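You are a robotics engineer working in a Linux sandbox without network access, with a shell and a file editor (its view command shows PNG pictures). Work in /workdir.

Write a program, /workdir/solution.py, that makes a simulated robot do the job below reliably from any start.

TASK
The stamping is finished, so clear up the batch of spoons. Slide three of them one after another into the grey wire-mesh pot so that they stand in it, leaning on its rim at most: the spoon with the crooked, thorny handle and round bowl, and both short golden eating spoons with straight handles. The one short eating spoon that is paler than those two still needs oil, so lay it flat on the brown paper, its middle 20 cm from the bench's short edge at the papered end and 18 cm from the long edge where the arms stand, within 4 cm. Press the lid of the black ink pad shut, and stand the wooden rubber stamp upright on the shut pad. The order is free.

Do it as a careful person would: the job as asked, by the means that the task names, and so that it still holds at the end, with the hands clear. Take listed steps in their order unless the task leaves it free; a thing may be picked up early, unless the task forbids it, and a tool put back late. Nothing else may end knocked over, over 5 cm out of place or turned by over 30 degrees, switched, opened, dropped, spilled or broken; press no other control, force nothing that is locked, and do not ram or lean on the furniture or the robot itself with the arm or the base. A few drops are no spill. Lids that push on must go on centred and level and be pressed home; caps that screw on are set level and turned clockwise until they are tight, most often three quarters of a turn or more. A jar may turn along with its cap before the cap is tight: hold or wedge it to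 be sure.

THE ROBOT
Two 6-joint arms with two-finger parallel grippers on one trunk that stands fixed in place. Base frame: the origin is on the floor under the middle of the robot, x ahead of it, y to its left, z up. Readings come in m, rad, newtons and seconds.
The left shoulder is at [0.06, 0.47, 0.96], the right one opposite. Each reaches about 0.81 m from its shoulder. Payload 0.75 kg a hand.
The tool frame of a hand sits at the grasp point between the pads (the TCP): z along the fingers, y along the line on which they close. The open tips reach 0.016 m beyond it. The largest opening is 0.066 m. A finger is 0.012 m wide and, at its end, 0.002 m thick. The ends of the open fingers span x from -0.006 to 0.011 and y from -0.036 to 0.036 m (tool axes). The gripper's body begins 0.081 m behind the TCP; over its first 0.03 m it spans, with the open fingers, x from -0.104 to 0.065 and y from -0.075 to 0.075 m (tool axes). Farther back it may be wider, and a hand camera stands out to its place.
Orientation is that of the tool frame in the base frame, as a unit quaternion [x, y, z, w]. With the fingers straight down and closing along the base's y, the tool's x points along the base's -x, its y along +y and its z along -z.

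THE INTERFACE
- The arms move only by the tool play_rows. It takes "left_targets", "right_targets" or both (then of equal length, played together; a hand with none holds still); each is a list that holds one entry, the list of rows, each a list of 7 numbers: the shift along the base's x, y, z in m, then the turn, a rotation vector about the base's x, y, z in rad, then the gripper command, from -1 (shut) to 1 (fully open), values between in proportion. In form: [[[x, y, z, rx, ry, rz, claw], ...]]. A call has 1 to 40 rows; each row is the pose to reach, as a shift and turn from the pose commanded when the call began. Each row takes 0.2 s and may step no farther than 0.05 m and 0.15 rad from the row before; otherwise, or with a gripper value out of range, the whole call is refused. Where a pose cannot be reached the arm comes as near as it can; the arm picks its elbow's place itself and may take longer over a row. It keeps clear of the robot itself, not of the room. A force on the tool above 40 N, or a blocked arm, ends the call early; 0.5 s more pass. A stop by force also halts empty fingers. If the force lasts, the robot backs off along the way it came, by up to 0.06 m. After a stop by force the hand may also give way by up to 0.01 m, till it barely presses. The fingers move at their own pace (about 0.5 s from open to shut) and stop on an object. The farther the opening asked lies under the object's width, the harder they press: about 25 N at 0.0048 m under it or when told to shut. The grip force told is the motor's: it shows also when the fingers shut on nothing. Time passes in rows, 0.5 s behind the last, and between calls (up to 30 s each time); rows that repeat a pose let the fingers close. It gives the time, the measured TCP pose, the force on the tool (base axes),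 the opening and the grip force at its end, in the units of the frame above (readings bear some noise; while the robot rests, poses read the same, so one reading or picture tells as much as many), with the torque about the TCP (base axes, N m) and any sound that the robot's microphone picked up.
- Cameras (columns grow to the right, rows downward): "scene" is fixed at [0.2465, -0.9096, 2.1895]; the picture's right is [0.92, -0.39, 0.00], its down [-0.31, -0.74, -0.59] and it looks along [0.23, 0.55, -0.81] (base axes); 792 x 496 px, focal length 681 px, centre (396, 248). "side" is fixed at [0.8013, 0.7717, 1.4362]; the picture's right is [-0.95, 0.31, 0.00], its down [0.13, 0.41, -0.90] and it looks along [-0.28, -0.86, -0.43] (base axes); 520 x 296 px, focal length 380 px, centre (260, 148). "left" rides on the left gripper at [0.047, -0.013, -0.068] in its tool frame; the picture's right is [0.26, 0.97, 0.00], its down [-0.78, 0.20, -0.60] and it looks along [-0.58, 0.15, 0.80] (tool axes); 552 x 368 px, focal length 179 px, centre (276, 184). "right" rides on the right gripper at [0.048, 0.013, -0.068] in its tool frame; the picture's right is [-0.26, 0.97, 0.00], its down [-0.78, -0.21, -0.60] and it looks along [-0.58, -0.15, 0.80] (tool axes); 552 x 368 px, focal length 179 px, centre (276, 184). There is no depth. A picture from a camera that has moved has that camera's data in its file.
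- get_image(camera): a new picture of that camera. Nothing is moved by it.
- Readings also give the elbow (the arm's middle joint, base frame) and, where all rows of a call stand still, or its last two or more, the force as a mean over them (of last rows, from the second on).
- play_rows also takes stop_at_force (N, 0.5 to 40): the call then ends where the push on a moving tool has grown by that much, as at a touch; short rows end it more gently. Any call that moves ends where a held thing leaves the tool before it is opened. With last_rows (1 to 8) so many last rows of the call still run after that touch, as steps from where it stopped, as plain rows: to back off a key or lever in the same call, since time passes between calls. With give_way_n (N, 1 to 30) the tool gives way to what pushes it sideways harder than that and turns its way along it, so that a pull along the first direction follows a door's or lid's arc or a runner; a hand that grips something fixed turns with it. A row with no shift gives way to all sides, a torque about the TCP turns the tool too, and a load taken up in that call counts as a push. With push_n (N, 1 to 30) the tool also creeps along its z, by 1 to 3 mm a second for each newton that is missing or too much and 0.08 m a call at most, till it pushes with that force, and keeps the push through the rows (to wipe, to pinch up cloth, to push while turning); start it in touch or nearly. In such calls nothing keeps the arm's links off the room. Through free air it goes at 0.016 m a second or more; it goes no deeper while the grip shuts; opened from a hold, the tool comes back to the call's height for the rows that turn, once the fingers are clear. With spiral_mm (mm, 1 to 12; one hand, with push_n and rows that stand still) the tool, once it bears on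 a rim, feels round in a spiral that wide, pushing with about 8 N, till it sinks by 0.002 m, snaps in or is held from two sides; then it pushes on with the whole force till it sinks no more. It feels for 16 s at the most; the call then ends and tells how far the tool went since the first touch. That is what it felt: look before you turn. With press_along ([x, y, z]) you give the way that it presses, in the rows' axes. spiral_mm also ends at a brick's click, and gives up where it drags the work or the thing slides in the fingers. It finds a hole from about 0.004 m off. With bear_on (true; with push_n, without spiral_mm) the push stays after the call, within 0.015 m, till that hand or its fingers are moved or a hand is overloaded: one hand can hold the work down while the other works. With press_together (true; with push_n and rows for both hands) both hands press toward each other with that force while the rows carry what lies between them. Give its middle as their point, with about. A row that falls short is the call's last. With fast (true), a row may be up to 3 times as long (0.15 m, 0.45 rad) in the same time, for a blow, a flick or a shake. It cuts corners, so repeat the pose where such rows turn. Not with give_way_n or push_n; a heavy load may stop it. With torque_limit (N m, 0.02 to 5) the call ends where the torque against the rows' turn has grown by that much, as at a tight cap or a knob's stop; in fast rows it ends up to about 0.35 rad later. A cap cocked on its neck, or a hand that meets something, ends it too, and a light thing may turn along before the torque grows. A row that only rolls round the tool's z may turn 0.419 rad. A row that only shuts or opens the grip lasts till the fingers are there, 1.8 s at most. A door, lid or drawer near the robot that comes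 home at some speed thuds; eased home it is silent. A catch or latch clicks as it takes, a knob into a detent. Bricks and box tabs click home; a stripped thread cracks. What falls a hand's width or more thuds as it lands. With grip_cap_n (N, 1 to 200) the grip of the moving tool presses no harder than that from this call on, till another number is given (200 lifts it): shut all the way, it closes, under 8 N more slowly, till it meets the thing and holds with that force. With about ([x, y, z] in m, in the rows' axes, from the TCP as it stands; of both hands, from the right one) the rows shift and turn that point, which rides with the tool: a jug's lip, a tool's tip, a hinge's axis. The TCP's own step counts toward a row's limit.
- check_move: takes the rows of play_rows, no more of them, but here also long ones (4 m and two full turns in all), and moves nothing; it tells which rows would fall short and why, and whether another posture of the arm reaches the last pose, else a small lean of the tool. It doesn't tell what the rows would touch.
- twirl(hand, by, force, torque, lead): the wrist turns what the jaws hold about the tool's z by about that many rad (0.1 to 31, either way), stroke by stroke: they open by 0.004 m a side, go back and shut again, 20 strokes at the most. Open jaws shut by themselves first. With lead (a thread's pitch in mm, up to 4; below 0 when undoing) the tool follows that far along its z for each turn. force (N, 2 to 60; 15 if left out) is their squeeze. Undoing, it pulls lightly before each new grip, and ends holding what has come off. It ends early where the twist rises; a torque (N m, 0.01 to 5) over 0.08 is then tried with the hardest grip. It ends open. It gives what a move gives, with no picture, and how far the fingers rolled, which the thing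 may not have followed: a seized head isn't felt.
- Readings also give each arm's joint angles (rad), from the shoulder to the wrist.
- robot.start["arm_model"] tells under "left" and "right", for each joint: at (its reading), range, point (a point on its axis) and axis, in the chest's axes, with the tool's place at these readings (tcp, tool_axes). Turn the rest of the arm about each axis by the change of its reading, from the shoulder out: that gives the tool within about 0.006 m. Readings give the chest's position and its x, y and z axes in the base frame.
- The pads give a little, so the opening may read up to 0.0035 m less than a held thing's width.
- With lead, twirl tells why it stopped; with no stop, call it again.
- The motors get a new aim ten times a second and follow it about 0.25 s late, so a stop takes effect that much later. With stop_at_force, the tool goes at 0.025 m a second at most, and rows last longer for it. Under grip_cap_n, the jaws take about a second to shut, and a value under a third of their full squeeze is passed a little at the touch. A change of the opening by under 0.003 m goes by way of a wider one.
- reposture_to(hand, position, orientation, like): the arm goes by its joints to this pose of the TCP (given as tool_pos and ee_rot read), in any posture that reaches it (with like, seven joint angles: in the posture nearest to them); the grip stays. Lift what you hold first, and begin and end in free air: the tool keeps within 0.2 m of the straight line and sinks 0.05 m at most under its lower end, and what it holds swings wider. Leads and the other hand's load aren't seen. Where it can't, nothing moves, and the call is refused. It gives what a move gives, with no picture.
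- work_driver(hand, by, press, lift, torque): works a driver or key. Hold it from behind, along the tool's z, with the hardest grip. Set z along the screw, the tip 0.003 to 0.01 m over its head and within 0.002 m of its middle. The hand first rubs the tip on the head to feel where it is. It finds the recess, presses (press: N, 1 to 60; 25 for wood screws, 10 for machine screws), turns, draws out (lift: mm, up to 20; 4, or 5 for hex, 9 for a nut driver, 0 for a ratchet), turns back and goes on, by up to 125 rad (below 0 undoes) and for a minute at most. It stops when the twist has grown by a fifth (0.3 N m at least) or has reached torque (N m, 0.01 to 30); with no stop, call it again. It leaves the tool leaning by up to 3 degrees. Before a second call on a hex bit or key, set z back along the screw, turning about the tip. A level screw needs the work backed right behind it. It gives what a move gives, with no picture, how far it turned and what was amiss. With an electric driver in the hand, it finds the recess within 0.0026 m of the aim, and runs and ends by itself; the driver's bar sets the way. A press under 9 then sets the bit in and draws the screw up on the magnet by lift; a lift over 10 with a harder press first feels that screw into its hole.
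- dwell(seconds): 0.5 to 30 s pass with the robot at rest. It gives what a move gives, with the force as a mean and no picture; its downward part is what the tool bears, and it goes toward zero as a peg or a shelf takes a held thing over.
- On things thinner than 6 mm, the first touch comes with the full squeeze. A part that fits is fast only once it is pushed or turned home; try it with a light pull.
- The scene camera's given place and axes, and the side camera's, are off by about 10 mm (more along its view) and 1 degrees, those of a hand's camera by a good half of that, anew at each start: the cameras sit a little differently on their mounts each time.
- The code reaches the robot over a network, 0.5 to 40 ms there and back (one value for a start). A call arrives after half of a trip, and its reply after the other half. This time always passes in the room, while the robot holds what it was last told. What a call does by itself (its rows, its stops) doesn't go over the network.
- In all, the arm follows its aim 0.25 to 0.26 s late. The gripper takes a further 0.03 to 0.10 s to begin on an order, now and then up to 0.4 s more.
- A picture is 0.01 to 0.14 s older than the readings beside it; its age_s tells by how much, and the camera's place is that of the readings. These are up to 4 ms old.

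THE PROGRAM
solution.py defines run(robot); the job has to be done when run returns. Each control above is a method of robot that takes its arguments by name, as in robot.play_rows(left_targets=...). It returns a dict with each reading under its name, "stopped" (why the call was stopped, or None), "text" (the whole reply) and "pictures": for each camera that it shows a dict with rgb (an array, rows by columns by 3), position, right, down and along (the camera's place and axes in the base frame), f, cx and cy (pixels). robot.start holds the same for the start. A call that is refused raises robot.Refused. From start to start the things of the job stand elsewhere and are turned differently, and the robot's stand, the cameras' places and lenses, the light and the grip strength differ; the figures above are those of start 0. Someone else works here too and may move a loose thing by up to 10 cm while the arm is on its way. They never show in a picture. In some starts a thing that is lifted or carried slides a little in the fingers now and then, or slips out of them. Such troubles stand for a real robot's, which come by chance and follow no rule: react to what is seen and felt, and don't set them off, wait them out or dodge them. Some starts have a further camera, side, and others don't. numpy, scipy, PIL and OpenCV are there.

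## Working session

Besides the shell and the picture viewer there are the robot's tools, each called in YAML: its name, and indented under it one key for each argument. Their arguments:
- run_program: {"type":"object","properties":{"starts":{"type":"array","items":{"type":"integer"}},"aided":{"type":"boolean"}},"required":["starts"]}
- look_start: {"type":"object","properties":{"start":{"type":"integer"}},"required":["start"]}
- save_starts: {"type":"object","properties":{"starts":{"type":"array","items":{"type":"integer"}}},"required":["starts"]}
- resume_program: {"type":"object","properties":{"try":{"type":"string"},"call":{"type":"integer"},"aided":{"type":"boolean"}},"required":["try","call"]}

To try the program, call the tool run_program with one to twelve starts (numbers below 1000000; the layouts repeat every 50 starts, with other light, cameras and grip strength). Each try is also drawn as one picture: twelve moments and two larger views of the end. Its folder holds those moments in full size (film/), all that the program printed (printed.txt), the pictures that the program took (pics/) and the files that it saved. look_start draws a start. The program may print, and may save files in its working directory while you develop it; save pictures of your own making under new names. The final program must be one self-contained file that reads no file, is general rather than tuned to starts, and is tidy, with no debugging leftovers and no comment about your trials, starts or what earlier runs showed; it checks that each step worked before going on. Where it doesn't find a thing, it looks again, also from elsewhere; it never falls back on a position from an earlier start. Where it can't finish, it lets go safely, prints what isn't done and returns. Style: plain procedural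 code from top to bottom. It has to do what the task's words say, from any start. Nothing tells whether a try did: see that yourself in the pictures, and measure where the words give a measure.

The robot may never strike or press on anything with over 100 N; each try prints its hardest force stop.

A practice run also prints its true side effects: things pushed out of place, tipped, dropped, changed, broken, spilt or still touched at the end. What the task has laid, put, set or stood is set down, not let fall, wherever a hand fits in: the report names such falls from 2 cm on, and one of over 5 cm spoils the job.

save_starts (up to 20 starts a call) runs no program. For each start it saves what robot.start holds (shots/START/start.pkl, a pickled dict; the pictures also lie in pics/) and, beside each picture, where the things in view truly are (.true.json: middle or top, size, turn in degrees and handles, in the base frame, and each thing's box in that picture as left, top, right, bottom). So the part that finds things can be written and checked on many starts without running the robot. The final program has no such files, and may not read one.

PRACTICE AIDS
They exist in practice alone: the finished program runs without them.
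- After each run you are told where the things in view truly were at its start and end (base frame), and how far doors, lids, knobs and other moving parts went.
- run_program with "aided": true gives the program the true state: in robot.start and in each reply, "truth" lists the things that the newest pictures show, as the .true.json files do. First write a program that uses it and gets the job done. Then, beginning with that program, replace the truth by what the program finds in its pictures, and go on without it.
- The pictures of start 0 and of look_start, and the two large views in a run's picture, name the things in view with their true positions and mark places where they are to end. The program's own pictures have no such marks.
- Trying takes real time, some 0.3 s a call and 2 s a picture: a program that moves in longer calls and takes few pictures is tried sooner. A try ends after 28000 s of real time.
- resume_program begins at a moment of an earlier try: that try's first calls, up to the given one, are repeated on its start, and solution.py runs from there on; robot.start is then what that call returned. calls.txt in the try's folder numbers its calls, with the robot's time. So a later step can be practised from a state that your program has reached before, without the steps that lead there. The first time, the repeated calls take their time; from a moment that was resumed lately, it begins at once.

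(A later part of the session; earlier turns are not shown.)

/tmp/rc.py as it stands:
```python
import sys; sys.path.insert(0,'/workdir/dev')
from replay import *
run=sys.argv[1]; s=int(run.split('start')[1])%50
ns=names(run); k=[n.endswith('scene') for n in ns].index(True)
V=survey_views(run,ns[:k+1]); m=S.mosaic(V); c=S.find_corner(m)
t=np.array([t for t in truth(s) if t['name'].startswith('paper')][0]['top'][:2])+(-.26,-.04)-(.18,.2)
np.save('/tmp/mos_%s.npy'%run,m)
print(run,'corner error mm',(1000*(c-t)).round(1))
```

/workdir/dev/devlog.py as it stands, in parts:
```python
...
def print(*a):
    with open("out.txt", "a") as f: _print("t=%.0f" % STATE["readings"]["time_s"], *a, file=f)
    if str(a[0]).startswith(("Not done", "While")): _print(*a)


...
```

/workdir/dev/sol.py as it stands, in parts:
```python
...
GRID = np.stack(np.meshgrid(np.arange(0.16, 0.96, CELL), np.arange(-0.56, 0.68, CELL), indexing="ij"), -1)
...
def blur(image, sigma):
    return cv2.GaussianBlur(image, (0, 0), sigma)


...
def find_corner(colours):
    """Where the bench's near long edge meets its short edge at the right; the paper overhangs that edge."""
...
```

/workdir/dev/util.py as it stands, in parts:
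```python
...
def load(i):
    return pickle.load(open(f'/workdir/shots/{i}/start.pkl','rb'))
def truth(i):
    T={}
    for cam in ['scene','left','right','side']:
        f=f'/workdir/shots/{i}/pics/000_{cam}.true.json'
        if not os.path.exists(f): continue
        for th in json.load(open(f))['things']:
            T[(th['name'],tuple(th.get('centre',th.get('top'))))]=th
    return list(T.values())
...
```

run_program:
  starts: [104,110,113,115,130,133,134,138,139,147,149,158]

```text
start 104: the program ran to its end; ended at 424 s after 244 calls; force stops 0; side effects: none; picture: runs/045_start104/film.png
truly, at the start (base frame, m): round thorn spoon middle [0.581, -0.17, 0.889], turned 162.0 degrees; brush pot top [0.407, -0.084, 0.884], turned 78.0 degrees; finished eating spoon middle [0.516, 0.051, 0.886], turned 171.0 degrees; finished eating spoon middle [0.49, -0.259, 0.886], turned 0.0 degrees; sanded eating spoon middle [0.497, -0.317, 0.886], turned 1.0 degrees; papered oiling area top [0.73, -0.12, 0.88], turned 90.0 degrees; ink pad lid middle [0.53, 0.206, 0.924], turned to 100.5 degrees (shut 0.0, open 180.0); rubber stamp middle [0.368, 0.206, 0.919], turned 46.0 degrees; ink pad middle [0.521, 0.157, 0.887], turned -11.0 degrees; brush pot middle [0.407, -0.084, 0.929], turned 78.0 degrees; oil pump middle [0.474, 0.4, 1.074], slid to -0.0 (shut 0.0, open 0.013)
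truly, at the end (base frame, m): round thorn spoon middle [0.431, -0.105, 0.975], turned -10.0 degrees; brush pot top [0.405, -0.078, 0.884], turned 73.0 degrees; finished eating spoon middle [0.42, -0.079, 0.958], turned -1.0 degrees; finished eating spoon middle [0.416, -0.058, 0.964], turned 30.0 degrees; sanded eating spoon middle [0.468, -0.159, 0.886], turned -110.0 degrees; papered oiling area top [0.73, -0.12, 0.88], turned 90.0 degrees; ink pad lid middle [0.523, 0.155, 0.895], turned to -0.0 degrees (shut 0.0, open 180.0); rubber stamp middle [0.52, 0.154, 0.936], turned -26.0 degrees; ink pad middle [0.523, 0.155, 0.887], turned -11.0 degrees; oil pump middle [0.474, 0.4, 1.074], slid to -0.0 (shut 0.0, open 0.013); warming plate plug middle [0.365, 0.66, 0.975], turned 90.0 degrees; warming plate cord middle [0.4, 0.612, 0.894]; brush pot middle [0.405, -0.078, 0.929], turned 73.0 degrees; oil warming pan middle [0.605, 0.625, 1.02], turned 90.0 degrees
truly, parts that move: ink pad lid turns from 0 (shut) to 180 (open) degrees: 100.5 at the start, -0 to 100.5 on the way, -0 at the end; oil pump slides from 0 (shut) to 13 (open) mm: -0 at the start, -0 to -0 on the way, -0 at the end

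start 110: the program ran to its end; ended at 427 s after 250 calls; force stops 0; side effects: none; picture: runs/045_start110/film.png
truly, at the start (base frame, m): round thorn spoon middle [0.581, -0.17, 0.889], turned 162.0 degrees; brush pot top [0.377, -0.034, 0.884], turned -44.0 degrees; finished eating spoon middle [0.511, 0.088, 0.886], turned -178.0 degrees; finished eating spoon middle [0.49, -0.259, 0.886], turned 0.0 degrees; sanded eating spoon middle [0.49, -0.319, 0.886], turned 0.0 degrees; papered oiling area top [0.73, -0.12, 0.88], turned 90.0 degrees; ink pad lid middle [0.526, 0.246, 0.924], turned to 100.5 degrees (shut 0.0, open 180.0); rubber stamp middle [0.351, 0.237, 0.919], turned -117.0 degrees; ink pad middle [0.573, 0.26, 0.887], turned 107.0 degrees; brush pot middle [0.377, -0.034, 0.929], turned -44.0 degrees; oil pump middle [0.474, 0.4, 1.074], slid to -0.0 (shut 0.0, open 0.013)
truly, at the end (base frame, m): round thorn spoon middle [0.398, -0.067, 0.97], turned -40.0 degrees; brush pot top [0.384, -0.035, 0.884], turned -42.0 degrees; finished eating spoon middle [0.405, -0.021, 0.966], turned 26.0 degrees; finished eating spoon middle [0.398, -0.038, 0.958], turned -30.0 degrees; sanded eating spoon middle [0.473, -0.158, 0.886], turned -94.0 degrees; papered oiling area top [0.73, -0.12, 0.88], turned 90.0 degrees; ink pad lid middle [0.575, 0.259, 0.895], turned to -0.0 degrees (shut 0.0, open 180.0); rubber stamp middle [0.575, 0.258, 0.936], turned -177.0 degrees; ink pad middle [0.576, 0.26, 0.887], turned 107.0 degrees; oil pump middle [0.474, 0.4, 1.074], slid to -0.0 (shut 0.0, open 0.013); warming plate cord middle [0.4, 0.612, 0.894]; oil warming pan middle [0.605, 0.625, 1.02], turned 90.0 degrees; brush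 pot middle [0.384, -0.035, 0.929], turned -42.0 degrees
truly, parts that move: ink pad lid turns from 0 (shut) to 180 (open) degrees: 100.5 at the start, -0 to 100.5 on the way, -0 at the end; oil pump slides from 0 (shut) to 13 (open) mm: -0 at the start, -0 to -0 on the way, -0 at the end

start 113: the program ran to its end; ended at 420 s after 247 calls; force stops 0; side effects: none; picture: runs/045_start113/film.png
truly, at the start (base frame, m): round thorn spoon middle [0.581, -0.12, 0.889], turned 162.0 degrees; brush pot top [0.444, 0.023, 0.884], turned -16.0 degrees; finished eating spoon middle [0.49, 0.11, 0.886], turned 0.0 degrees; finished eating spoon middle [0.49, -0.21, 0.886], turned 0.0 degrees; sanded eating spoon middle [0.49, -0.27, 0.886], turned 0.0 degrees; papered oiling area top [0.73, -0.07, 0.88], turned 90.0 degrees; ink pad lid middle [0.507, 0.155, 0.924], turned to 100.5 degrees (shut 0.0, open 180.0); rubber stamp middle [0.33, 0.203, 0.919], turned -111.0 degrees; ink pad middle [0.51, 0.204, 0.887], turned 177.0 degrees; brush pot middle [0.444, 0.023, 0.929], turned -16.0 degrees; oil pump middle [0.475, 0.45, 1.074], slid to -0.0 (shut 0.0, open 0.013); oil jar middle [0.687, 0.125, 0.912], turned 52.0 degrees
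truly, at the end (base frame, m): round thorn spoon middle [0.474, 0.0, 0.975], turned 0.0 degrees; brush pot top [0.445, 0.023, 0.884], turned -16.0 degrees; finished eating spoon middle [0.459, 0.024, 0.958], turned 10.0 degrees; finished eating spoon middle [0.452, 0.044, 0.964], turned 37.0 degrees; sanded eating spoon middle [0.473, -0.106, 0.886], turned -126.0 degrees; papered oiling area top [0.73, -0.07, 0.88], turned 90.0 degrees; ink pad lid middle [0.512, 0.203, 0.895], turned to -0.0 degrees (shut 0.0, open 180.0); rubber stamp middle [0.512, 0.204, 0.936], turned -73.0 degrees; ink pad middle [0.512, 0.203, 0.887], turned 177.0 degrees; oil pump middle [0.475, 0.45, 1.074], slid to -0.0 (shut 0.0, open 0.013); warming plate cord middle [0.401, 0.662, 0.894]
truly, parts that move: ink pad lid turns from 0 (shut) to 180 (open) degrees: 100.5 at the start, -0 to 100.5 on the way, -0 at the end; oil pump slides from 0 (shut) to 13 (open) mm: -0 at the start, -0 to -0 on the way, -0 at the end

start 115: the program ran to its end; ended at 481 s after 288 calls; force stops 0; side effects: none; picture: runs/045_start115/film.png
truly, at the start (base frame, m): round thorn spoon middle [0.581, -0.07, 0.889], turned 162.0 degrees; brush pot top [0.372, -0.023, 0.884], turned -54.0 degrees; finished eating spoon middle [0.473, 0.127, 0.886], turned -133.0 degrees; finished eating spoon middle [0.49, -0.159, 0.886], turned 0.0 degrees; sanded eating spoon middle [0.49, -0.219, 0.886], turned 0.0 degrees; papered oiling area top [0.73, -0.02, 0.88], turned 90.0 degrees; ink pad lid middle [0.427, 0.279, 0.924], turned to 100.5 degrees (shut 0.0, open 180.0); rubber stamp middle [0.341, 0.18, 0.919], turned -95.0 degrees; ink pad middle [0.397, 0.318, 0.887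], turned -143.0 degrees; oil pump middle [0.474, 0.5, 1.074], slid to -0.0 (shut 0.0, open 0.013); brush pot middle [0.372, -0.023, 0.929], turned -54.0 degrees; oil jar middle [0.687, 0.175, 0.912], turned 52.0 degrees
truly, at the end (base frame, m): round thorn spoon middle [0.398, -0.057, 0.977], turned -11.0 degrees; brush pot top [0.376, -0.028, 0.884], turned -53.0 degrees; finished eating spoon middle [0.39, -0.032, 0.958], turned -2.0 degrees; finished eating spoon middle [0.359, -0.021, 0.959], turned -166.0 degrees; sanded eating spoon middle [0.488, -0.071, 0.886], turned -71.0 degrees; papered oiling area top [0.73, -0.02, 0.88], turned 90.0 degrees; ink pad lid middle [0.398, 0.318, 0.895], turned to -0.0 degrees (shut 0.0, open 180.0); rubber stamp middle [0.4, 0.321, 0.936], turned -97.0 degrees; ink pad middle [0.397, 0.318, 0.887], turned -143.0 degrees; oil pump middle [0.474, 0.5, 1.074], slid to -0.0 (shut 0.0, open 0.013); brush pot middle [0.376, -0.028, 0.929], turned -53.0 degrees
truly, parts that move: ink pad lid turns from 0 (shut) to 180 (open) degrees: 100.5 at the start, -0 to 100.5 on the way, -0 at the end; oil pump slides from 0 (shut) to 13 (open) mm: -0 at the start, -0 to -0 on the way, -0 at the end

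start 130: the program ran to its end; ended at 463 s after 257 calls; force stops 0; side effects: none; picture: runs/045_start130/film.png
truly, at the start (base frame, m): round thorn spoon middle [0.581, -0.17, 0.889], turned 162.0 degrees; brush pot top [0.377, -0.125, 0.884], turned 5.0 degrees; finished eating spoon middle [0.509, 0.066, 0.886], turned -87.0 degrees; finished eating spoon middle [0.49, -0.26, 0.886], turned 0.0 degrees; sanded eating spoon middle [0.49, -0.32, 0.886], turned 0.0 degrees; papered oiling area top [0.73, -0.12, 0.88], turned 90.0 degrees; ink pad lid middle [0.408, 0.201, 0.924], turned to 100.5 degrees (shut 0.0, open 180.0); rubber stamp middle [0.37, 0.278, 0.919], turned -48.0 degrees; ink pad middle [0.388, 0.156, 0.887], turned -24.0 degrees; brush pot middle [0.377, -0.125, 0.929], turned 5.0 degrees; oil pump middle [0.475, 0.4, 1.074], slid to -0.0 (shut 0.0, open 0.013)
truly, at the end (base frame, m): round thorn spoon middle [0.389, -0.117, 0.984], turned 6.0 degrees; brush pot top [0.381, -0.129, 0.884], turned 5.0 degrees; finished eating spoon middle [0.395, -0.113, 0.964], turned -13.0 degrees; finished eating spoon middle [0.396, -0.134, 0.959], turned 3.0 degrees; sanded eating spoon middle [0.489, -0.159, 0.886], turned -57.0 degrees; papered oiling area top [0.73, -0.12, 0.88], turned 90.0 degrees; ink pad lid middle [0.389, 0.155, 0.895], turned to -0.0 degrees (shut 0.0, open 180.0); rubber stamp middle [0.387, 0.153, 0.936], turned -80.0 degrees; ink pad middle [0.389, 0.155, 0.887], turned -24.0 degrees; oil pump middle [0.475, 0.4, 1.074], slid to -0.0 (shut 0.0, open 0.013); warming plate plug middle [0.365, 0.66, 0.975], turned 90.0 degrees; brush pot middle [0.381, -0.129, 0.929], turned 5.0 degrees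; warming plate cord middle [0.401, 0.612, 0.894]
truly, parts that move: ink pad lid turns from 0 (shut) to 180 (open) degrees: 100.5 at the start, -0 to 100.5 on the way, -0 at the end; oil pump slides from 0 (shut) to 13 (open) mm: -0 at the start, -0 to -0 on the way, -0 at the end

start 133: the program ran to its end; ended at 446 s after 267 calls; force stops 0; side effects: none; picture: runs/045_start133/film.png
truly, at the start (base frame, m): round thorn spoon middle [0.581, -0.17, 0.889], turned 162.0 degrees; brush pot top [0.403, -0.06, 0.884], turned 113.0 degrees; finished eating spoon middle [0.517, 0.094, 0.886], turned -40.0 degrees; finished eating spoon middle [0.49, -0.26, 0.886], turned 0.0 degrees; sanded eating spoon middle [0.49, -0.32, 0.886], turned 0.0 degrees; papered oiling area top [0.73, -0.12, 0.88], turned 90.0 degrees; ink pad lid middle [0.484, 0.233, 0.924], turned to 100.5 degrees (shut 0.0, open 180.0); rubber stamp middle [0.359, 0.249, 0.919], turned 63.0 degrees; ink pad middle [0.522, 0.264, 0.887], turned 129.0 degrees; brush pot middle [0.403, -0.06, 0.929], turned 113.0 degrees; oil pump middle [0.475, 0.4, 1.074], slid to -0.0 (shut 0.0, open 0.013); oil jar middle [0.687, 0.075, 0.912], turned 52.0 degrees; oil jar lid middle [0.675, 0.335, 0.885], turned 90.0 degrees
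truly, at the end (base frame, m): round thorn spoon middle [0.431, -0.082, 0.975], turned -3.0 degrees; brush pot top [0.403, -0.058, 0.884], turned 113.0 degrees; finished eating spoon middle [0.417, -0.057, 0.958], turned 6.0 degrees; finished eating spoon middle [0.413, -0.037, 0.965], turned 41.0 degrees; sanded eating spoon middle [0.471, -0.157, 0.886], turned -111.0 degrees; papered oiling area top [0.73, -0.12, 0.88], turned 90.0 degrees; ink pad lid middle [0.524, 0.264, 0.895], turned to -0.0 degrees (shut 0.0, open 180.0); rubber stamp middle [0.524, 0.265, 0.936], turned 116.0 degrees; ink pad middle [0.524, 0.264, 0.887], turned 129.0 degrees; oil pump middle [0.475, 0.4, 1.074], slid to -0.0 (shut 0.0, open 0.013); warming plate plug middle [0.365, 0.66, 0.975], turned 90.0 degrees; warming plate cord middle [0.401, 0.612, 0.894]; brush pot middle [0.403, -0.058, 0.929], turned 113.0 degrees
truly, parts that move: ink pad lid turns from 0 (shut) to 180 (open) degrees: 100.5 at the start, -0 to 100.5 on the way, -0 at the end; oil pump slides from 0 (shut) to 13 (open) mm: -0 at the start, -0 to -0 on the way, -0 at the end

start 134: the program ran to its end; ended at 551 s after 321 calls; force stops 0; side effects: none; picture: runs/045_start134/film.png
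truly, at the start (base frame, m): round thorn spoon middle [0.581, -0.12, 0.889], turned 162.0 degrees; brush pot top [0.374, -0.038, 0.884], turned -177.0 degrees; finished eating spoon middle [0.521, 0.107, 0.886], turned 14.0 degrees; finished eating spoon middle [0.49, -0.21, 0.886], turned 0.0 degrees; sanded eating spoon middle [0.49, -0.27, 0.886], turned 0.0 degrees; papered oiling area top [0.73, -0.07, 0.88], turned 90.0 degrees; ink pad lid middle [0.396, 0.155, 0.924], turned to 100.5 degrees (shut 0.0, open 180.0); rubber stamp middle [0.38, 0.343, 0.919], turned 103.0 degrees; ink pad middle [0.348, 0.166, 0.887], turned -104.0 degrees; oil pump middle [0.475, 0.45, 1.074], slid to -0.0 (shut 0.0, open 0.013); brush pot middle [0.374, -0.038, 0.929], turned -177.0 degrees; oil jar middle [0.687, 0.125, 0.912], turned 52.0 degrees; oil jar lid middle [0.675, 0.385, 0.885], turned 90.0 degrees
truly, at the end (base frame, m): round thorn spoon middle [0.394, -0.007, 0.968], turned 56.0 degrees; brush pot top [0.374, -0.035, 0.884], turned 179.0 degrees; finished eating spoon middle [0.38, -0.055, 0.963], turned -12.0 degrees; finished eating spoon middle [0.387, -0.04, 0.958], turned -13.0 degrees; sanded eating spoon middle [0.473, -0.104, 0.886], turned -91.0 degrees; papered oiling area top [0.73, -0.07, 0.88], turned 90.0 degrees; ink pad lid middle [0.349, 0.165, 0.895], turned to -0.0 degrees (shut 0.0, open 180.0); rubber stamp middle [0.344, 0.168, 0.936], turned 59.0 degrees; ink pad middle [0.349, 0.165, 0.887], turned -103.0 degrees; oil pump middle [0.475, 0.45, 1.074], slid to -0.0 (shut 0.0, open 0.013); warming plate plug middle [0.365, 0.71, 0.975], turned 90.0 degrees; warming plate cord middle [0.401, 0.662, 0.894]; brush pot middle [0.374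, -0.035, 0.929], turned 179.0 degrees
truly, parts that move: ink pad lid turns from 0 (shut) to 180 (open) degrees: 100.5 at the start, -0 to 100.5 on the way, -0 at the end; oil pump slides from 0 (shut) to 13 (open) mm: -0 at the start, -0 to -0 on the way, -0 at the end
Looking again: a move of the left arm ended early: stopped in row 14 (left hand): the held thing left the tool; the commanded pose is now the measured one

start 138: the program ran to its end; ended at 476 s after 275 calls; force stops 0; side effects: none; picture: runs/045_start138/film.png
truly, at the start (base frame, m): round thorn spoon middle [0.581, -0.12, 0.889], turned 162.0 degrees; brush pot top [0.384, -0.081, 0.884], turned 100.0 degrees; finished eating spoon middle [0.439, 0.053, 0.886], turned 173.0 degrees; finished eating spoon middle [0.49, -0.21, 0.886], turned 0.0 degrees; sanded eating spoon middle [0.49, -0.27, 0.886], turned 0.0 degrees; papered oiling area top [0.73, -0.07, 0.88], turned 90.0 degrees; ink pad lid middle [0.453, 0.209, 0.924], turned to 100.5 degrees (shut 0.0, open 180.0); rubber stamp middle [0.334, 0.151, 0.919], turned -115.0 degrees; ink pad middle [0.484, 0.248, 0.887], turned 142.0 degrees; brush pot middle [0.384, -0.081, 0.929], turned 100.0 degrees; oil pump middle [0.475, 0.45, 1.074], slid to -0.0 (shut 0.0, open 0.013)
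truly, at the end (base frame, m): round thorn spoon middle [0.391, -0.11, 0.975], turned -44.0 degrees; brush pot top [0.383, -0.08, 0.884], turned 99.0 degrees; finished eating spoon middle [0.4, -0.082, 0.959], turned 23.0 degrees; finished eating spoon middle [0.391, -0.061, 0.963], turned 55.0 degrees; sanded eating spoon middle [0.488, -0.11, 0.886], turned -58.0 degrees; papered oiling area top [0.73, -0.07, 0.88], turned 90.0 degrees; ink pad lid middle [0.485, 0.247, 0.895], turned to -0.0 degrees (shut 0.0, open 180.0); rubber stamp middle [0.483, 0.249, 0.936], turned -110.0 degrees; ink pad middle [0.485, 0.248, 0.887], turned 142.0 degrees; oil pump middle [0.475, 0.45, 1.074], slid to -0.0 (shut 0.0, open 0.013); brush pot middle [0.383, -0.08, 0.929], turned 99.0 degrees; warming plate cord middle [0.401, 0.662, 0.894]
truly, parts that move: ink pad lid turns from 0 (shut) to 180 (open) degrees: 100.5 at the start, -0 to 100.5 on the way, -0 at the end; oil pump slides from 0 (shut) to 13 (open) mm: -0 at the start, -0 to -0 on the way, -0 at the end

start 139: the program ran to its end; ended at 600 s after 330 calls; force stops 0; side effects: none; picture: runs/045_start139/film.png
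truly, at the start (base frame, m): round thorn spoon middle [0.581, -0.17, 0.889], turned 162.0 degrees; brush pot top [0.391, -0.133, 0.884], turned 174.0 degrees; finished eating spoon middle [0.49, 0.06, 0.886], turned 0.0 degrees; finished eating spoon middle [0.49, -0.26, 0.886], turned 0.0 degrees; sanded eating spoon middle [0.49, -0.32, 0.886], turned 0.0 degrees; papered oiling area top [0.73, -0.12, 0.88], turned 90.0 degrees; ink pad lid middle [0.489, 0.091, 0.924], turned to 100.5 degrees (shut 0.0, open 180.0); rubber stamp middle [0.37, 0.274, 0.919], turned -13.0 degrees; ink pad middle [0.495, 0.14, 0.887], turned 172.0 degrees; brush pot middle [0.391, -0.133, 0.929], turned 174.0 degrees; oil pump middle [0.475, 0.4, 1.074], slid to -0.0 (shut 0.0, open 0.013)
truly, at the end (base frame, m): round thorn spoon middle [0.372, -0.144, 0.982], turned 167.0 degrees; brush pot top [0.391, -0.133, 0.884], turned 174.0 degrees; finished eating spoon middle [0.395, -0.125, 0.965], turned -23.0 degrees; finished eating spoon middle [0.405, -0.13, 0.958], turned 4.0 degrees; sanded eating spoon middle [0.473, -0.248, 0.886], turned -111.0 degrees; papered oiling area top [0.73, -0.12, 0.88], turned 90.0 degrees; ink pad lid middle [0.496, 0.139, 0.895], turned to -0.0 degrees (shut 0.0, open 180.0); rubber stamp middle [0.495, 0.137, 0.936], turned -119.0 degrees; ink pad middle [0.496, 0.14, 0.887], turned 172.0 degrees; oil pump middle [0.475, 0.4, 1.074], slid to -0.0 (shut 0.0, open 0.013); warming plate plug middle [0.365, 0.66, 0.975], turned 90.0 degrees; brush pot middle [0.391, -0.133, 0.929], turned 174.0 degrees; warming plate cord middle [0.401, 0.612, 0.894]; oil warming pan middle [0.605, 0.625, 1.02], turned 90.0 degrees
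truly, parts that move: ink pad lid turns from 0 (shut) to 180 (open) degrees: 100.5 at the start, -0 to 100.5 on the way, -0 at the end; oil pump slides from 0 (shut) to 13 (open) mm: -0 at the start, -0 to -0 on the way, -0 at the end
Looking again: a move of the right arm ended early: stopped in row 6 (right hand): the held thing left the tool; the commanded pose is now the measured one
Looking again: a move of the right arm ended early: stopped in row 6 (right hand): the held thing left the tool; the commanded pose is now the measured one

start 147: the program ran to its end; ended at 526 s after 302 calls; force stops 0; side effects: none; picture: runs/045_start147/film.png
truly, at the start (base frame, m): round thorn spoon middle [0.532, -0.13, 0.889], turned 1.0 degrees; brush pot top [0.379, 0.012, 0.884], turned 163.0 degrees; finished eating spoon middle [0.505, 0.057, 0.886], turned -117.0 degrees; finished eating spoon middle [0.49, -0.21, 0.886], turned 0.0 degrees; sanded eating spoon middle [0.498, -0.277, 0.886], turned -1.0 degrees; papered oiling area top [0.73, -0.07, 0.88], turned 90.0 degrees; ink pad lid middle [0.446, 0.278, 0.924], turned to 100.6 degrees (shut 0.0, open 180.0); rubber stamp middle [0.476, 0.213, 0.919], turned -8.0 degrees; ink pad middle [0.472, 0.32, 0.887], turned 148.0 degrees; brush pot middle [0.379, 0.012, 0.929], turned 163.0 degrees; oil pump middle [0.475, 0.45, 1.074], slid to -0.0 (shut 0.0, open 0.013); oil jar middle [0.687, 0.125, 0.912], turned 52.0 degrees
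truly, at the end (base frame, m): round thorn spoon middle [0.404, -0.008, 0.97], turned -20.0 degrees; brush pot top [0.38, 0.019, 0.884], turned 160.0 degrees; finished eating spoon middle [0.395, 0.021, 0.958], turned -11.0 degrees; finished eating spoon middle [0.399, 0.038, 0.968], turned 16.0 degrees; sanded eating spoon middle [0.466, -0.107, 0.886], turned -84.0 degrees; papered oiling area top [0.73, -0.07, 0.88], turned 90.0 degrees; ink pad lid middle [0.474, 0.32, 0.895], turned to -0.0 degrees (shut 0.0, open 180.0); rubber stamp middle [0.475, 0.319, 0.936], turned 26.0 degrees; ink pad middle [0.475, 0.32, 0.887], turned 148.0 degrees; oil pump middle [0.475, 0.45, 1.074], slid to -0.0 (shut 0.0, open 0.013); warming plate cord middle [0.401, 0.662, 0.894]; brush pot middle [0.38, 0.019, 0.929], turned 160.0 degrees
truly, parts that move: ink pad lid turns from 0 (shut) to 180 (open) degrees: 100.6 at the start, -0 to 100.6 on the way, -0 at the end; oil pump slides from 0 (shut) to 13 (open) mm: -0 at the start, -0 to -0 on the way, -0 at the end
Looking again: the other golden spoon is not seen where it should be

start 149: the program ran to its end; ended at 455 s after 273 calls; force stops 0; side effects: none; picture: runs/045_start149/film.png
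truly, at the start (base frame, m): round thorn spoon middle [0.581, -0.07, 0.889], turned 162.0 degrees; brush pot top [0.367, -0.01, 0.884], turned 131.0 degrees; finished eating spoon middle [0.505, 0.152, 0.886], turned 5.0 degrees; finished eating spoon middle [0.49, -0.159, 0.886], turned 0.0 degrees; sanded eating spoon middle [0.521, -0.238, 0.886], turned 5.0 degrees; papered oiling area top [0.73, -0.02, 0.88], turned 90.0 degrees; ink pad lid middle [0.522, 0.242, 0.924], turned to 100.5 degrees (shut 0.0, open 180.0); rubber stamp middle [0.364, 0.319, 0.919], turned 114.0 degrees; ink pad middle [0.5, 0.286, 0.887], turned -153.0 degrees; brush pot middle [0.367, -0.01, 0.929], turned 131.0 degrees; oil pump middle [0.474, 0.5, 1.074], slid to -0.0 (shut 0.0, open 0.013); oil jar middle [0.687, 0.175, 0.912], turned 52.0 degrees; oil jar lid middle [0.675, 0.435, 0.885], turned 90.0 degrees; square spatula middle [0.745, 0.019, 0.887], turned -177.0 degrees
truly, at the end (base frame, m): round thorn spoon middle [0.402, 0.008, 0.974], turned 25.0 degrees; brush pot top [0.372, -0.012, 0.884], turned 131.0 degrees; finished eating spoon middle [0.379, -0.029, 0.962], turned -14.0 degrees; finished eating spoon middle [0.387, -0.013, 0.958], turned -14.0 degrees; sanded eating spoon middle [0.489, -0.063, 0.886], turned 98.0 degrees; papered oiling area top [0.73, -0.02, 0.88], turned 90.0 degrees; ink pad lid middle [0.501, 0.286, 0.895], turned to -0.0 degrees (shut 0.0, open 180.0); rubber stamp middle [0.502, 0.286, 0.936], turned 138.0 degrees; ink pad middle [0.501, 0.286, 0.887], turned -153.0 degrees; oil pump middle [0.474, 0.5, 1.074], slid to -0.0 (shut 0.0, open 0.013); warming plate plug middle [0.365, 0.76, 0.975], turned 90.0 degrees
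truly, parts that move: ink pad lid turns from 0 (shut) to 180 (open) degrees: 100.5 at the start, -0 to 100.5 on the way, -0 at the end; oil pump slides from 0 (shut) to 13 (open) mm: -0 at the start, -0 to -0 on the way, -0 at the end

start 158: the program ran to its end; ended at 419 s after 248 calls; force stops 0; side effects: none; picture: runs/045_start158/film.png
truly, at the start (base frame, m): round thorn spoon middle [0.631, -0.17, 0.889], turned 162.0 degrees; brush pot top [0.41, -0.018, 0.884], turned 105.0 degrees; finished eating spoon middle [0.584, 0.098, 0.886], turned -160.0 degrees; finished eating spoon middle [0.54, -0.26, 0.886], turned 0.0 degrees; sanded eating spoon middle [0.54, -0.32, 0.886], turned 0.0 degrees; papered oiling area top [0.78, -0.12, 0.88], turned 90.0 degrees; ink pad lid middle [0.473, 0.278, 0.924], turned to 100.5 degrees (shut 0.0, open 180.0); rubber stamp middle [0.378, 0.216, 0.919], turned -106.0 degrees; ink pad middle [0.509, 0.244, 0.887], turned 46.0 degrees; brush pot middle [0.41, -0.018, 0.929], turned 105.0 degrees; oil pump middle [0.525, 0.4, 1.074], slid to -0.0 (shut 0.0, open 0.013)
truly, at the end (base frame, m): round thorn spoon middle [0.436, 0.004, 0.971], turned 41.0 degrees; brush pot top [0.41, -0.021, 0.884], turned 105.0 degrees; finished eating spoon middle [0.425, -0.022, 0.958], turned 1.0 degrees; finished eating spoon middle [0.421, -0.039, 0.964], turned 6.0 degrees; sanded eating spoon middle [0.521, -0.164, 0.886], turned -129.0 degrees; papered oiling area top [0.78, -0.12, 0.88], turned 90.0 degrees; ink pad lid middle [0.511, 0.243, 0.895], turned to -0.0 degrees (shut 0.0, open 180.0); rubber stamp middle [0.511, 0.243, 0.936], turned 163.0 degrees; ink pad middle [0.511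, 0.243, 0.887], turned 46.0 degrees; oil pump middle [0.525, 0.4, 1.074], slid to -0.0 (shut 0.0, open 0.013); warming plate plug middle [0.415, 0.66, 0.975], turned 90.0 degrees; warming plate cord middle [0.451, 0.612, 0.894]
truly, parts that move: ink pad lid turns from 0 (shut) to 180 (open) degrees: 100.5 at the start, -0 to 100.5 on the way, -0 at the end; oil pump slides from 0 (shut) to 13 (open) mm: -0 at the start, -0 to -0 on the way, -0 at the end
```

```bash
cd /workdir/dev; export OMP_NUM_THREADS=1; cat ../runs/045_start139/printed.txt; ls ../runs | grep -E '^045_' | xargs -P2 -n1 python3 /tmp/rc.py 2>&1 | sort; ls ../runs/045_start139/pics | grep png | tr '\n' ' '
```

```text
Looking again: a move of the right arm ended early: stopped in row 6 (right hand): the held thing left the tool; the commanded pose is now the measured one
Looking again: a move of the right arm ended early: stopped in row 6 (right hand): the held thing left the tool; the commanded pose is now the measured one
045_start104 corner error mm [-3. -1.]
045_start110 corner error mm [-3.  1.]
045_start113 corner error mm [-7. -1.]
045_start115 corner error mm [7. 1.]
045_start130 corner error mm [1. 3.]
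045_start133 corner error mm [-1. -1.]
045_start134 corner error mm [1. 1.]
045_start138 corner error mm [ 1. -5.]
045_start139 corner error mm [  1. -99.]
045_start147 corner error mm [3. 1.]
045_start149 corner error mm [-3.  1.]
045_start158 corner error mm [-3.  1.]
000_left.png 000_right.png 000_scene.png 000_side.png 007_right.png 010_right.png 014_right.png 016_right.png 021_left.png 024_left.png 028_left.png 030_left.png 033_left.png 035_scene.png 042_left.png 043_right.png 044_scene.png 047_left.png 048_right.png 049_scene.png 055_left.png 056_right.png 057_scene.png 062_right.png 064_right.png 083_left.png 084_right.png 085_scene.png 091_left.png 092_scene.png 095_left.png 101_right.png 102_scene.png 107_left.png 109_left.png 126_right.png 127_left.png 128_scene.png 134_right.png 135_scene.png 138_right.png 144_left.png 145_scene.png 150_right.png 152_right.png 167_right.png 171_right.png 174_right.png 176_right.png 180_left.png 182_left.png 185_left.png 187_left.png 189_left.png 192_scene.png 195_right.png 197_right.png 213_right.png 216_right.png 219_right.png 222_right.png 226_left.png 228_left.png 231_left.png 233_left.png 237_left.png 239_scene.png 242_right.png 244_right.png 260_left.png 261_right.png 262_scene.png 268_left.png 269_scene.png 272_left.png 275_right.png 276_scene.png 279_right.png 281_right.png 294_right.png 300_right.png 304_left.png 306_left.png 318_right.png 319_left.png 320_scene.png 325_right.png 326_scene.png 330_right.png 331_left.png 339_right.png 343_right.png 346_right.png 348_right.png 352_left.png 354_left.png 357_left.png 359_left.png 363_left.png 365_scene.png 
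```

View /workdir/runs/045_start139/film.png

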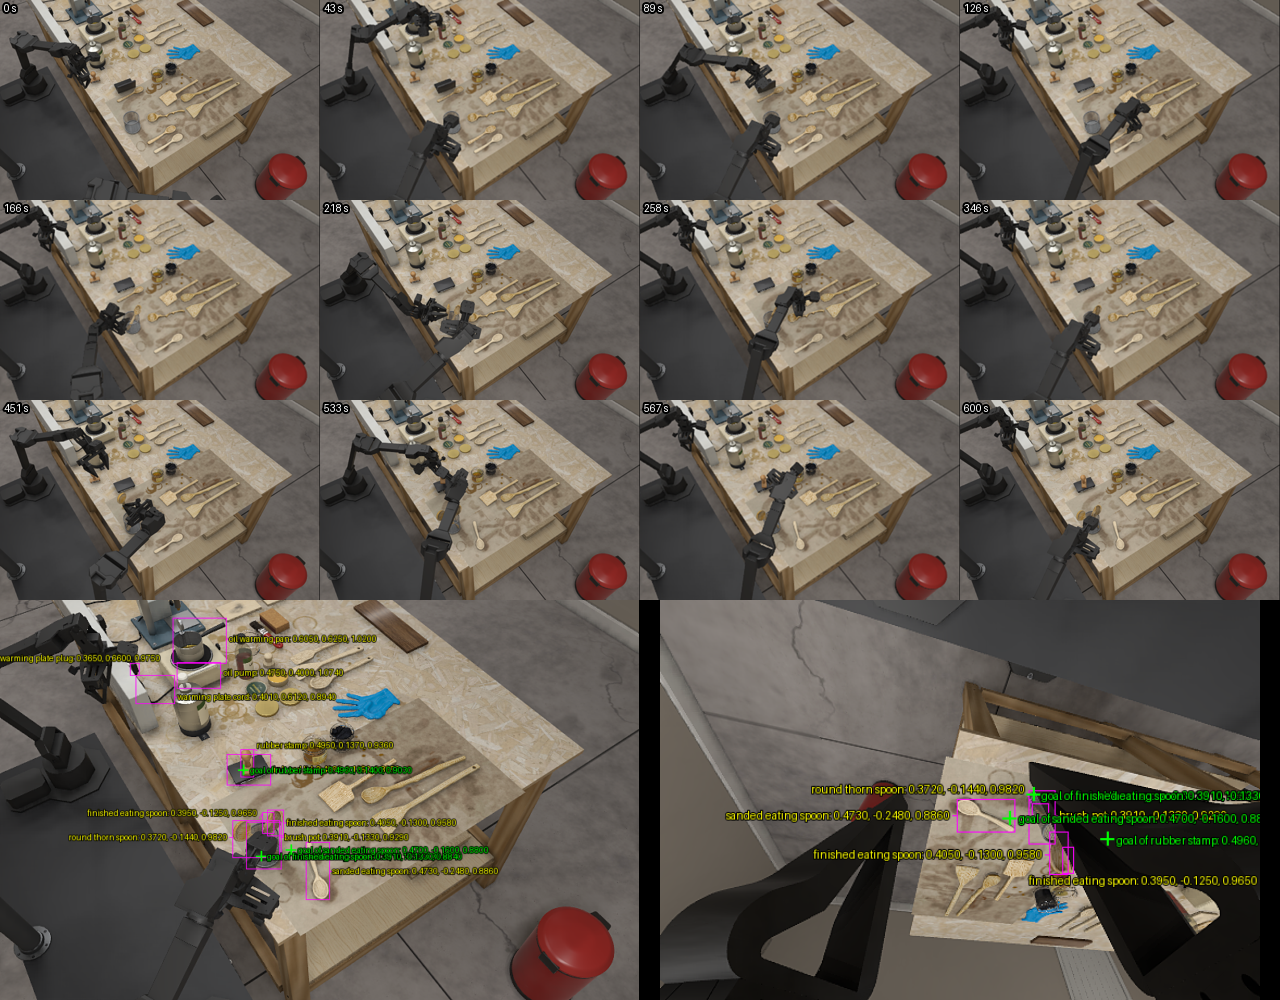

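```bash
cd /workdir/dev; ls parts; grep -n "def find_corner" -B60 -A90 parts/45_find.py; cat t_corner.py; cat /tmp/rc.py; ls /tmp/mos_* | wc -l
```

```text
10_head.py
20_camera.py
25_shapes.py
30_move.py
35_survey.py
40_fit.py
45_find.py
50_plan.py
60_steps.py
70_main.py
1-# ---------------------------------------------------------------- finding the things
2-
3-def mosaic(views):
4-    """The bench's colours from above, with each picture's brightness and tint evened out."""
5-    points = plane(GRID, 0.007)
6-    layers = np.array([sample(view["colours"], project(view, points)) for view in views])
7-    grains = np.array([grain_at(points, view) for view in views])
8-    weights = (layers[..., 3] > 0.99) / (1 + (grains / 0.0025) ** 4)
9-    merged = STATE.get("mosaic", np.zeros(GRID.shape[:2] + (3,)))
10-    for _ in range(2):
11-        for layer, weight in zip(layers, weights):
12-            sharp = weight >= 0.05 * weight.max()
13-            bright = sharp & (layer[..., 0] >= np.median(layer[sharp, 0])) & (merged[..., 0] > -0.3)
14-            if bright.any():
15-                layer[..., :3] -= np.median((layer[..., :3] - merged)[bright], 0)
16-            else:
17-                weight[:] = 0
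18-        merged = (layers[..., :3] * weights[..., None]).sum(0) / (weights.sum(0)[..., None] + 1e-9)
19-    return merged.astype(np.float32)
20-
21-
22:def find_corner(colours):
23-    """Where the bench's near long edge meets its short edge at the right; the paper overhangs that edge."""
24-    wood = blur(np.clip(colours[..., 0], -0.5, 0) + 2 * np.clip(colours[..., 1], -0.15, 0), 1)
25-
26-    def edge(band):
27-        """The column of the sharpest rise, near that from which on a band of the mosaic stays wooden."""
28-        levels = np.percentile(band, 70, 0)
29-        first = max(np.flatnonzero(np.r_[True, levels < -0.4]).max() - 3, 0)
30-        return first + 1 + np.diff(levels, append=0)[first:first + 25].argmax()
31-
32-    middle = np.searchsorted(GRID[0, :, 1], 0)
33-    row = edge(wood[:200, middle - 100:middle + 100].T)
34-    column = edge(wood[row + 4:row + 120, :middle])
35-    column = edge(wood[row + 4:row + 20, :column + 15])
36-    return GRID[edge(wood[:row + 10, column + 25:column + 175].T), column] - CELL / 2
37-
38-
39-def in_work_area(points, beyond):
40-    offsets = points[..., :2] - STATE["corner"]
41-    return ((offsets > -0.01) & (offsets < WORK_AREA + beyond)).all(-1)
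42-
43-
44-def find_bottle(views):
45-    """Where the tall oil bottle stands, by its black foot between its grey body and the bench."""
46-    places = plane(GRID[::2, ::2])[in_work_area(GRID[::2, ::2], 0.06)]
47-    outward = ring(1, 0, 24)
48-    bands = np.array([(0.01, 0), (0.001, 0.011), (-0.001, 0.036)]) + (BOTTLE_RADIUS, 0)
49-    votes = np.zeros(len(places))
50-    for view in views:
51-        rays = view["place"] - places
52-        facing = np.maximum(rays @ outward.T / length(rays)[:, None] - 0.25, 0)
53-        bench, foot, body = (sample(view["colours"], project(view, places[:, None] + radius * outward + height * UP))
54-                             for radius, height in bands)
55-        clear = bench[..., 3] * foot[..., 3] * body[..., 3] > 0.99
56-        votes += (facing * clear * np.clip((np.minimum(bench, body) - foot)[..., 0] - 0.4, -0.1, 0.5)).sum(1)
57-    return places[votes.argmax()]
58-
59-
60-def footprint(kind, axes, half=60):
61-    """A mask of what the thing covers of the bench, on the grid."""
62-    if kind in OUTLINE:
63-        outline = np.vstack([OUTLINE[kind][:, [0, 1]], OUTLINE[kind][::-1, [0, 2]]])
64-    elif kind == "pot":
65-        outline = ring(POT_RADIUS, 0, 24)[:, :2]
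66-    else:
67-        outline = np.array([(1, 1), (1, -1), (-1, -1), (-1, 1)]) * (PAD_HALF if kind == "pad" else (0.03, 0.012))
68-    cells = outline @ axes[:2, :2].T / CELL + half
69-    return cv2.fillPoly(np.zeros((2 * half + 1,) * 2, np.uint8), [np.int32(16 * cells[:, ::-1])], 1, shift=4)
70-
71-
72-def candidates(kind, evidence, count, roll):
73-    """The things of a kind whose footprints best match the evidence; after a trouble, also farther out."""
74-    yaws = np.arange(0, {"pot": 0.01, "pad": np.pi, "stamp": np.pi}.get(kind, 2 * np.pi), 0.08)
75-    fits = []
76-    for yaw in yaws:
77-        inside = footprint(kind, rot_z(yaw) @ rot_x(roll)).astype(np.float32)
78-        rim = inside - blur(inside, 2.5)
79-        fits.append(cv2.filter2D(np.clip(evidence, -2.5, 2.5), -1, rim / abs(rim).sum()))
80-    fits = np.array(fits) * in_work_area(GRID, 0.12 * (STATE["troubles"] > 0))
81-    found = []
82-    for _ in range(count):
83-        k, i, j = np.unravel_index(fits.argmax(), fits.shape)
84-        place = on_bench(GRID[i, j], 0.019 * (roll > 0))
85-        found.append({"kind": kind, "place": place, "axes": rot_z(yaws[k]) @ rot_x(roll)})
86-        fits[abs(wrap(yaws - yaws[k])) < 0.6, max(i - 11, 0):i + 12, max(j - 11, 0):j + 12] = 0
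87-    return found
88-
89-
90-KINDS = {"pad": "pad", "pot": "pot", "stamp": "stamp", "thorn spoon": "thorn spoon", "golden spoon": "eating spoon",
91-         "other golden spoon": "eating spoon", "pale spoon": "eating spoon"}
92-LEAST_SCORE = {"pad": 0.2, "pot": 0.2, "stamp": 0.44, "thorn spoon": 0.42, "eating spoon": 0.42}
93-LEAST_NEAR = {"pad": 0.2, "pot": 0.17, "stamp": 0.28, "thorn spoon": 0.45, "eating spoon": 0.45}     # in a close view
94-LEAST_LIFTED = 0.3
95-
96-
97-def on_pad(place):
98-    return "pad" in WORLD and (abs((place - WORLD["pad"]["place"]) @ WORLD["pad"]["axes"])[:2] < PAD_HALF).all()
99-
100-
101-def ways_to_lie(guess, views):
102-    """A candidate in each of the ways in which its kind may rest, roughly fitted."""
103-    def tipped(turn, shift):
104-        return dict(guess, place=carried(guess, shift), axes=guess["axes"] @ turn)
105-
106-    if guess["kind"] == "pad":
107-        ways = [dict(guess, lid=0.0)] + [dict(tipped(rot_z(a), (0, 0, 0)), lid=1.75) for a in (0, np.pi)]
108-        return [fit_lid(fit_standing(way, views, 0.03, 0.3, 0.004), views) for way in ways]
109-    if guess["kind"] == "stamp":
110-        ways = [tipped(np.eye(3), (0, 0, SHUT_HEIGHT * on_pad(guess["place"])))]
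111-        fallen = [tipped(rot_z(a) @ turn, rot_z(a) @ (0, 0.03, height)) for a in np.arange(4) * np.pi / 2
112-                  for turn, height in ((rot_x(1.5), 0.012), (rot_x(1.87) @ rot_z(np.pi / 2), 0.034))]
from util import *
import sol as S, glob
for f in glob.glob('/workdir/runs/*/log.pkl'):
    run=f.split('/')[-2]; o='/tmp/mos_%s.npy'%run
    if int(run[:3])>=24 and not os.path.exists(o):
        try: np.save(o,pickle.load(open(f,'rb'))[2]['mosaic'])
        except Exception as e: pass
E=[]
for f in sorted(glob.glob('/tmp/mos_*.npy')):
    s=int(f[:-4].split('start')[1].split('_')[0])%50
    t=np.array([t for t in truth(s) if t['name'].startswith('paper')][0]['top'][:2])+(-.26,-.04)-(.18,.2)
    e=1000*(S.find_corner(np.load(f))-t); E.append(e)
    if abs(e).max()>6: print(f,e.round())
E=np.array(E); print(len(E),E.mean(0),E.std(0),abs(E).max(0))
import sys; sys.path.insert(0,'/workdir/dev')
from replay import *
run=sys.argv[1]; s=int(run.split('start')[1])%50
ns=names(run); k=[n.endswith('scene') for n in ns].index(True)
V=survey_views(run,ns[:k+1]); m=S.mosaic(V); c=S.find_corner(m)
t=np.array([t for t in truth(s) if t['name'].startswith('paper')][0]['top'][:2])+(-.26,-.04)-(.18,.2)
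np.save('/tmp/mos_%s.npy'%run,m)
print(run,'corner error mm',(1000*(c-t)).round(1))
68
```

```bash
cd /workdir/dev; grep -n "GRID\b.*=\|^CELL\|^WORK_AREA\|corner" parts/*.py | head -30; cat > /tmp/showmos.py <<'E'
import sys; sys.path.insert(0,'/workdir/dev')
from util import *
import sol as S, glob, cv2
ims=[]
for f in sys.argv[1:]:
    m=np.load(f); s=int(f[:-4].split('start')[1].split('_')[0])%50
    t=np.array([t for t in truth(s) if t['name'].startswith('paper')][0]['top'][:2])+(-.26,-.04)-(.18,.2)
    c=S.find_corner(m)
    wood = S.blur(np.clip(m[..., 0], -0.5, 0) + 2 * np.clip(m[..., 1], -0.15, 0), 1)
    a=np.clip(np.stack([(m[...,0]+1.5)/2,(m[...,1]+.3)/.6,(m[...,2]+.3)/.6],-1),0,1)
    g=np.clip((m[...,0]+1.5)/2,0,1)[...,None].repeat(3,2)
    w=np.clip(1+wood/0.8,0,1)[...,None].repeat(3,2)
    row=[]
    for im in (g,np.clip((m[...,1]+.3)/.6,0,1)[...,None].repeat(3,2),w):
        im=np.ascontiguousarray((im*255).astype(np.uint8))
        for p,col in ((t,(0,255,0)),(c,(0,0,255))):
            ij=(p-S.GRID[0,0])/S.CELL
            cv2.drawMarker(im,(int(ij[1]),int(ij[0])),col,cv2.MARKER_CROSS,12,1)
        row.append(im)
    ims.append(np.hstack(row))
im=np.vstack(ims); print(im.shape); cv2.imwrite('/tmp/showmos.png',im)
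E
cat parts/[0-9]*.py aid.py > sol.py; ls /tmp/mos_045*; python3 /tmp/showmos.py /tmp/mos_045_start139.npy /tmp/mos_045_start138.npy
```

```text
parts/20_camera.py:3:CELL = 0.002                    # the grid on which pictures of the bench top are compared
parts/20_camera.py:4:GRID = np.stack(np.meshgrid(np.arange(0.16, 0.96, CELL), np.arange(-0.56, 0.68, CELL), indexing="ij"), -1)
parts/20_camera.py:131:        corners = [outer[0] + 12 * (outer[1] - outer[0]), outer[0], inner[1], inner[1] + 12 * (inner[0] - inner[1])]
parts/20_camera.py:132:        cv2.fillPoly(wedges, [np.int32(corners)], 1)
parts/25_shapes.py:28:WORK_AREA = np.array([0.37, 0.8])       # from the bench's corner; what stands beyond is given a wide berth
parts/30_move.py:115:def way_through(hand, corners, turn):
parts/30_move.py:116:    return corners[:1] + [q for a, b in zip(corners, corners[1:]) for q in steps_between(hand, a, b, 0.04, turn)]
parts/30_move.py:119:def rate_way(hand, corners, gap, obstacles):
parts/30_move.py:121:    path = way_through(hand, corners, 0.3)
parts/30_move.py:147:        corners = start + np.outer((share, 1 - share), goal - start)
parts/30_move.py:148:        corners[:, 1] -= np.clip(corners[:, 1] - REST[1] + 0.1, 0, rise)
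parts/30_move.py:149:        options.append((*rate(corners.ravel()), corners.ravel()))
parts/30_move.py:157:    _, spare, corners = max(options, key=lambda option: option[0])
parts/30_move.py:162:    path = way_through(hand, [start, corners[:6], corners[6:], goal], 0.125)
parts/45_find.py:22:def find_corner(colours):
parts/45_find.py:40:    offsets = points[..., :2] - STATE["corner"]
parts/45_find.py:210:        STATE["mosaic"], STATE["corner"] = colours, find_corner(colours)
parts/45_find.py:211:        note("clutter", {"kind": "clutter", "place": on_bench(STATE["corner"]), "axes": np.eye(3)})
parts/50_plan.py:10:OILING_SPOT = np.array([0.18, 0.20])        # from the bench's corner
parts/50_plan.py:134:    worth, room = rate_laying(hand, held, STATE["corner"] + OILING_SPOT + choice[:2], choice[2], obstacles)
parts/50_plan.py:146:    extent = spheres_of(thing)[:, :2] - STATE["corner"]
parts/60_steps.py:163:    lay_down(hand, STATE["corner"] + OILING_SPOT + choice[:2], choice[2])
parts/70_main.py:23:        return length(thing["place"][:2] - STATE["corner"] - OILING_SPOT) < 0.03
/tmp/mos_045_start104.npy
/tmp/mos_045_start110.npy
/tmp/mos_045_start113.npy
/tmp/mos_045_start115.npy
/tmp/mos_045_start130.npy
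/tmp/mos_045_start133.npy
/tmp/mos_045_start134.npy
/tmp/mos_045_start138.npy
/tmp/mos_045_start139.npy
/tmp/mos_045_start147.npy
/tmp/mos_045_start149.npy
/tmp/mos_045_start158.npy
(800, 1863, 3)
```

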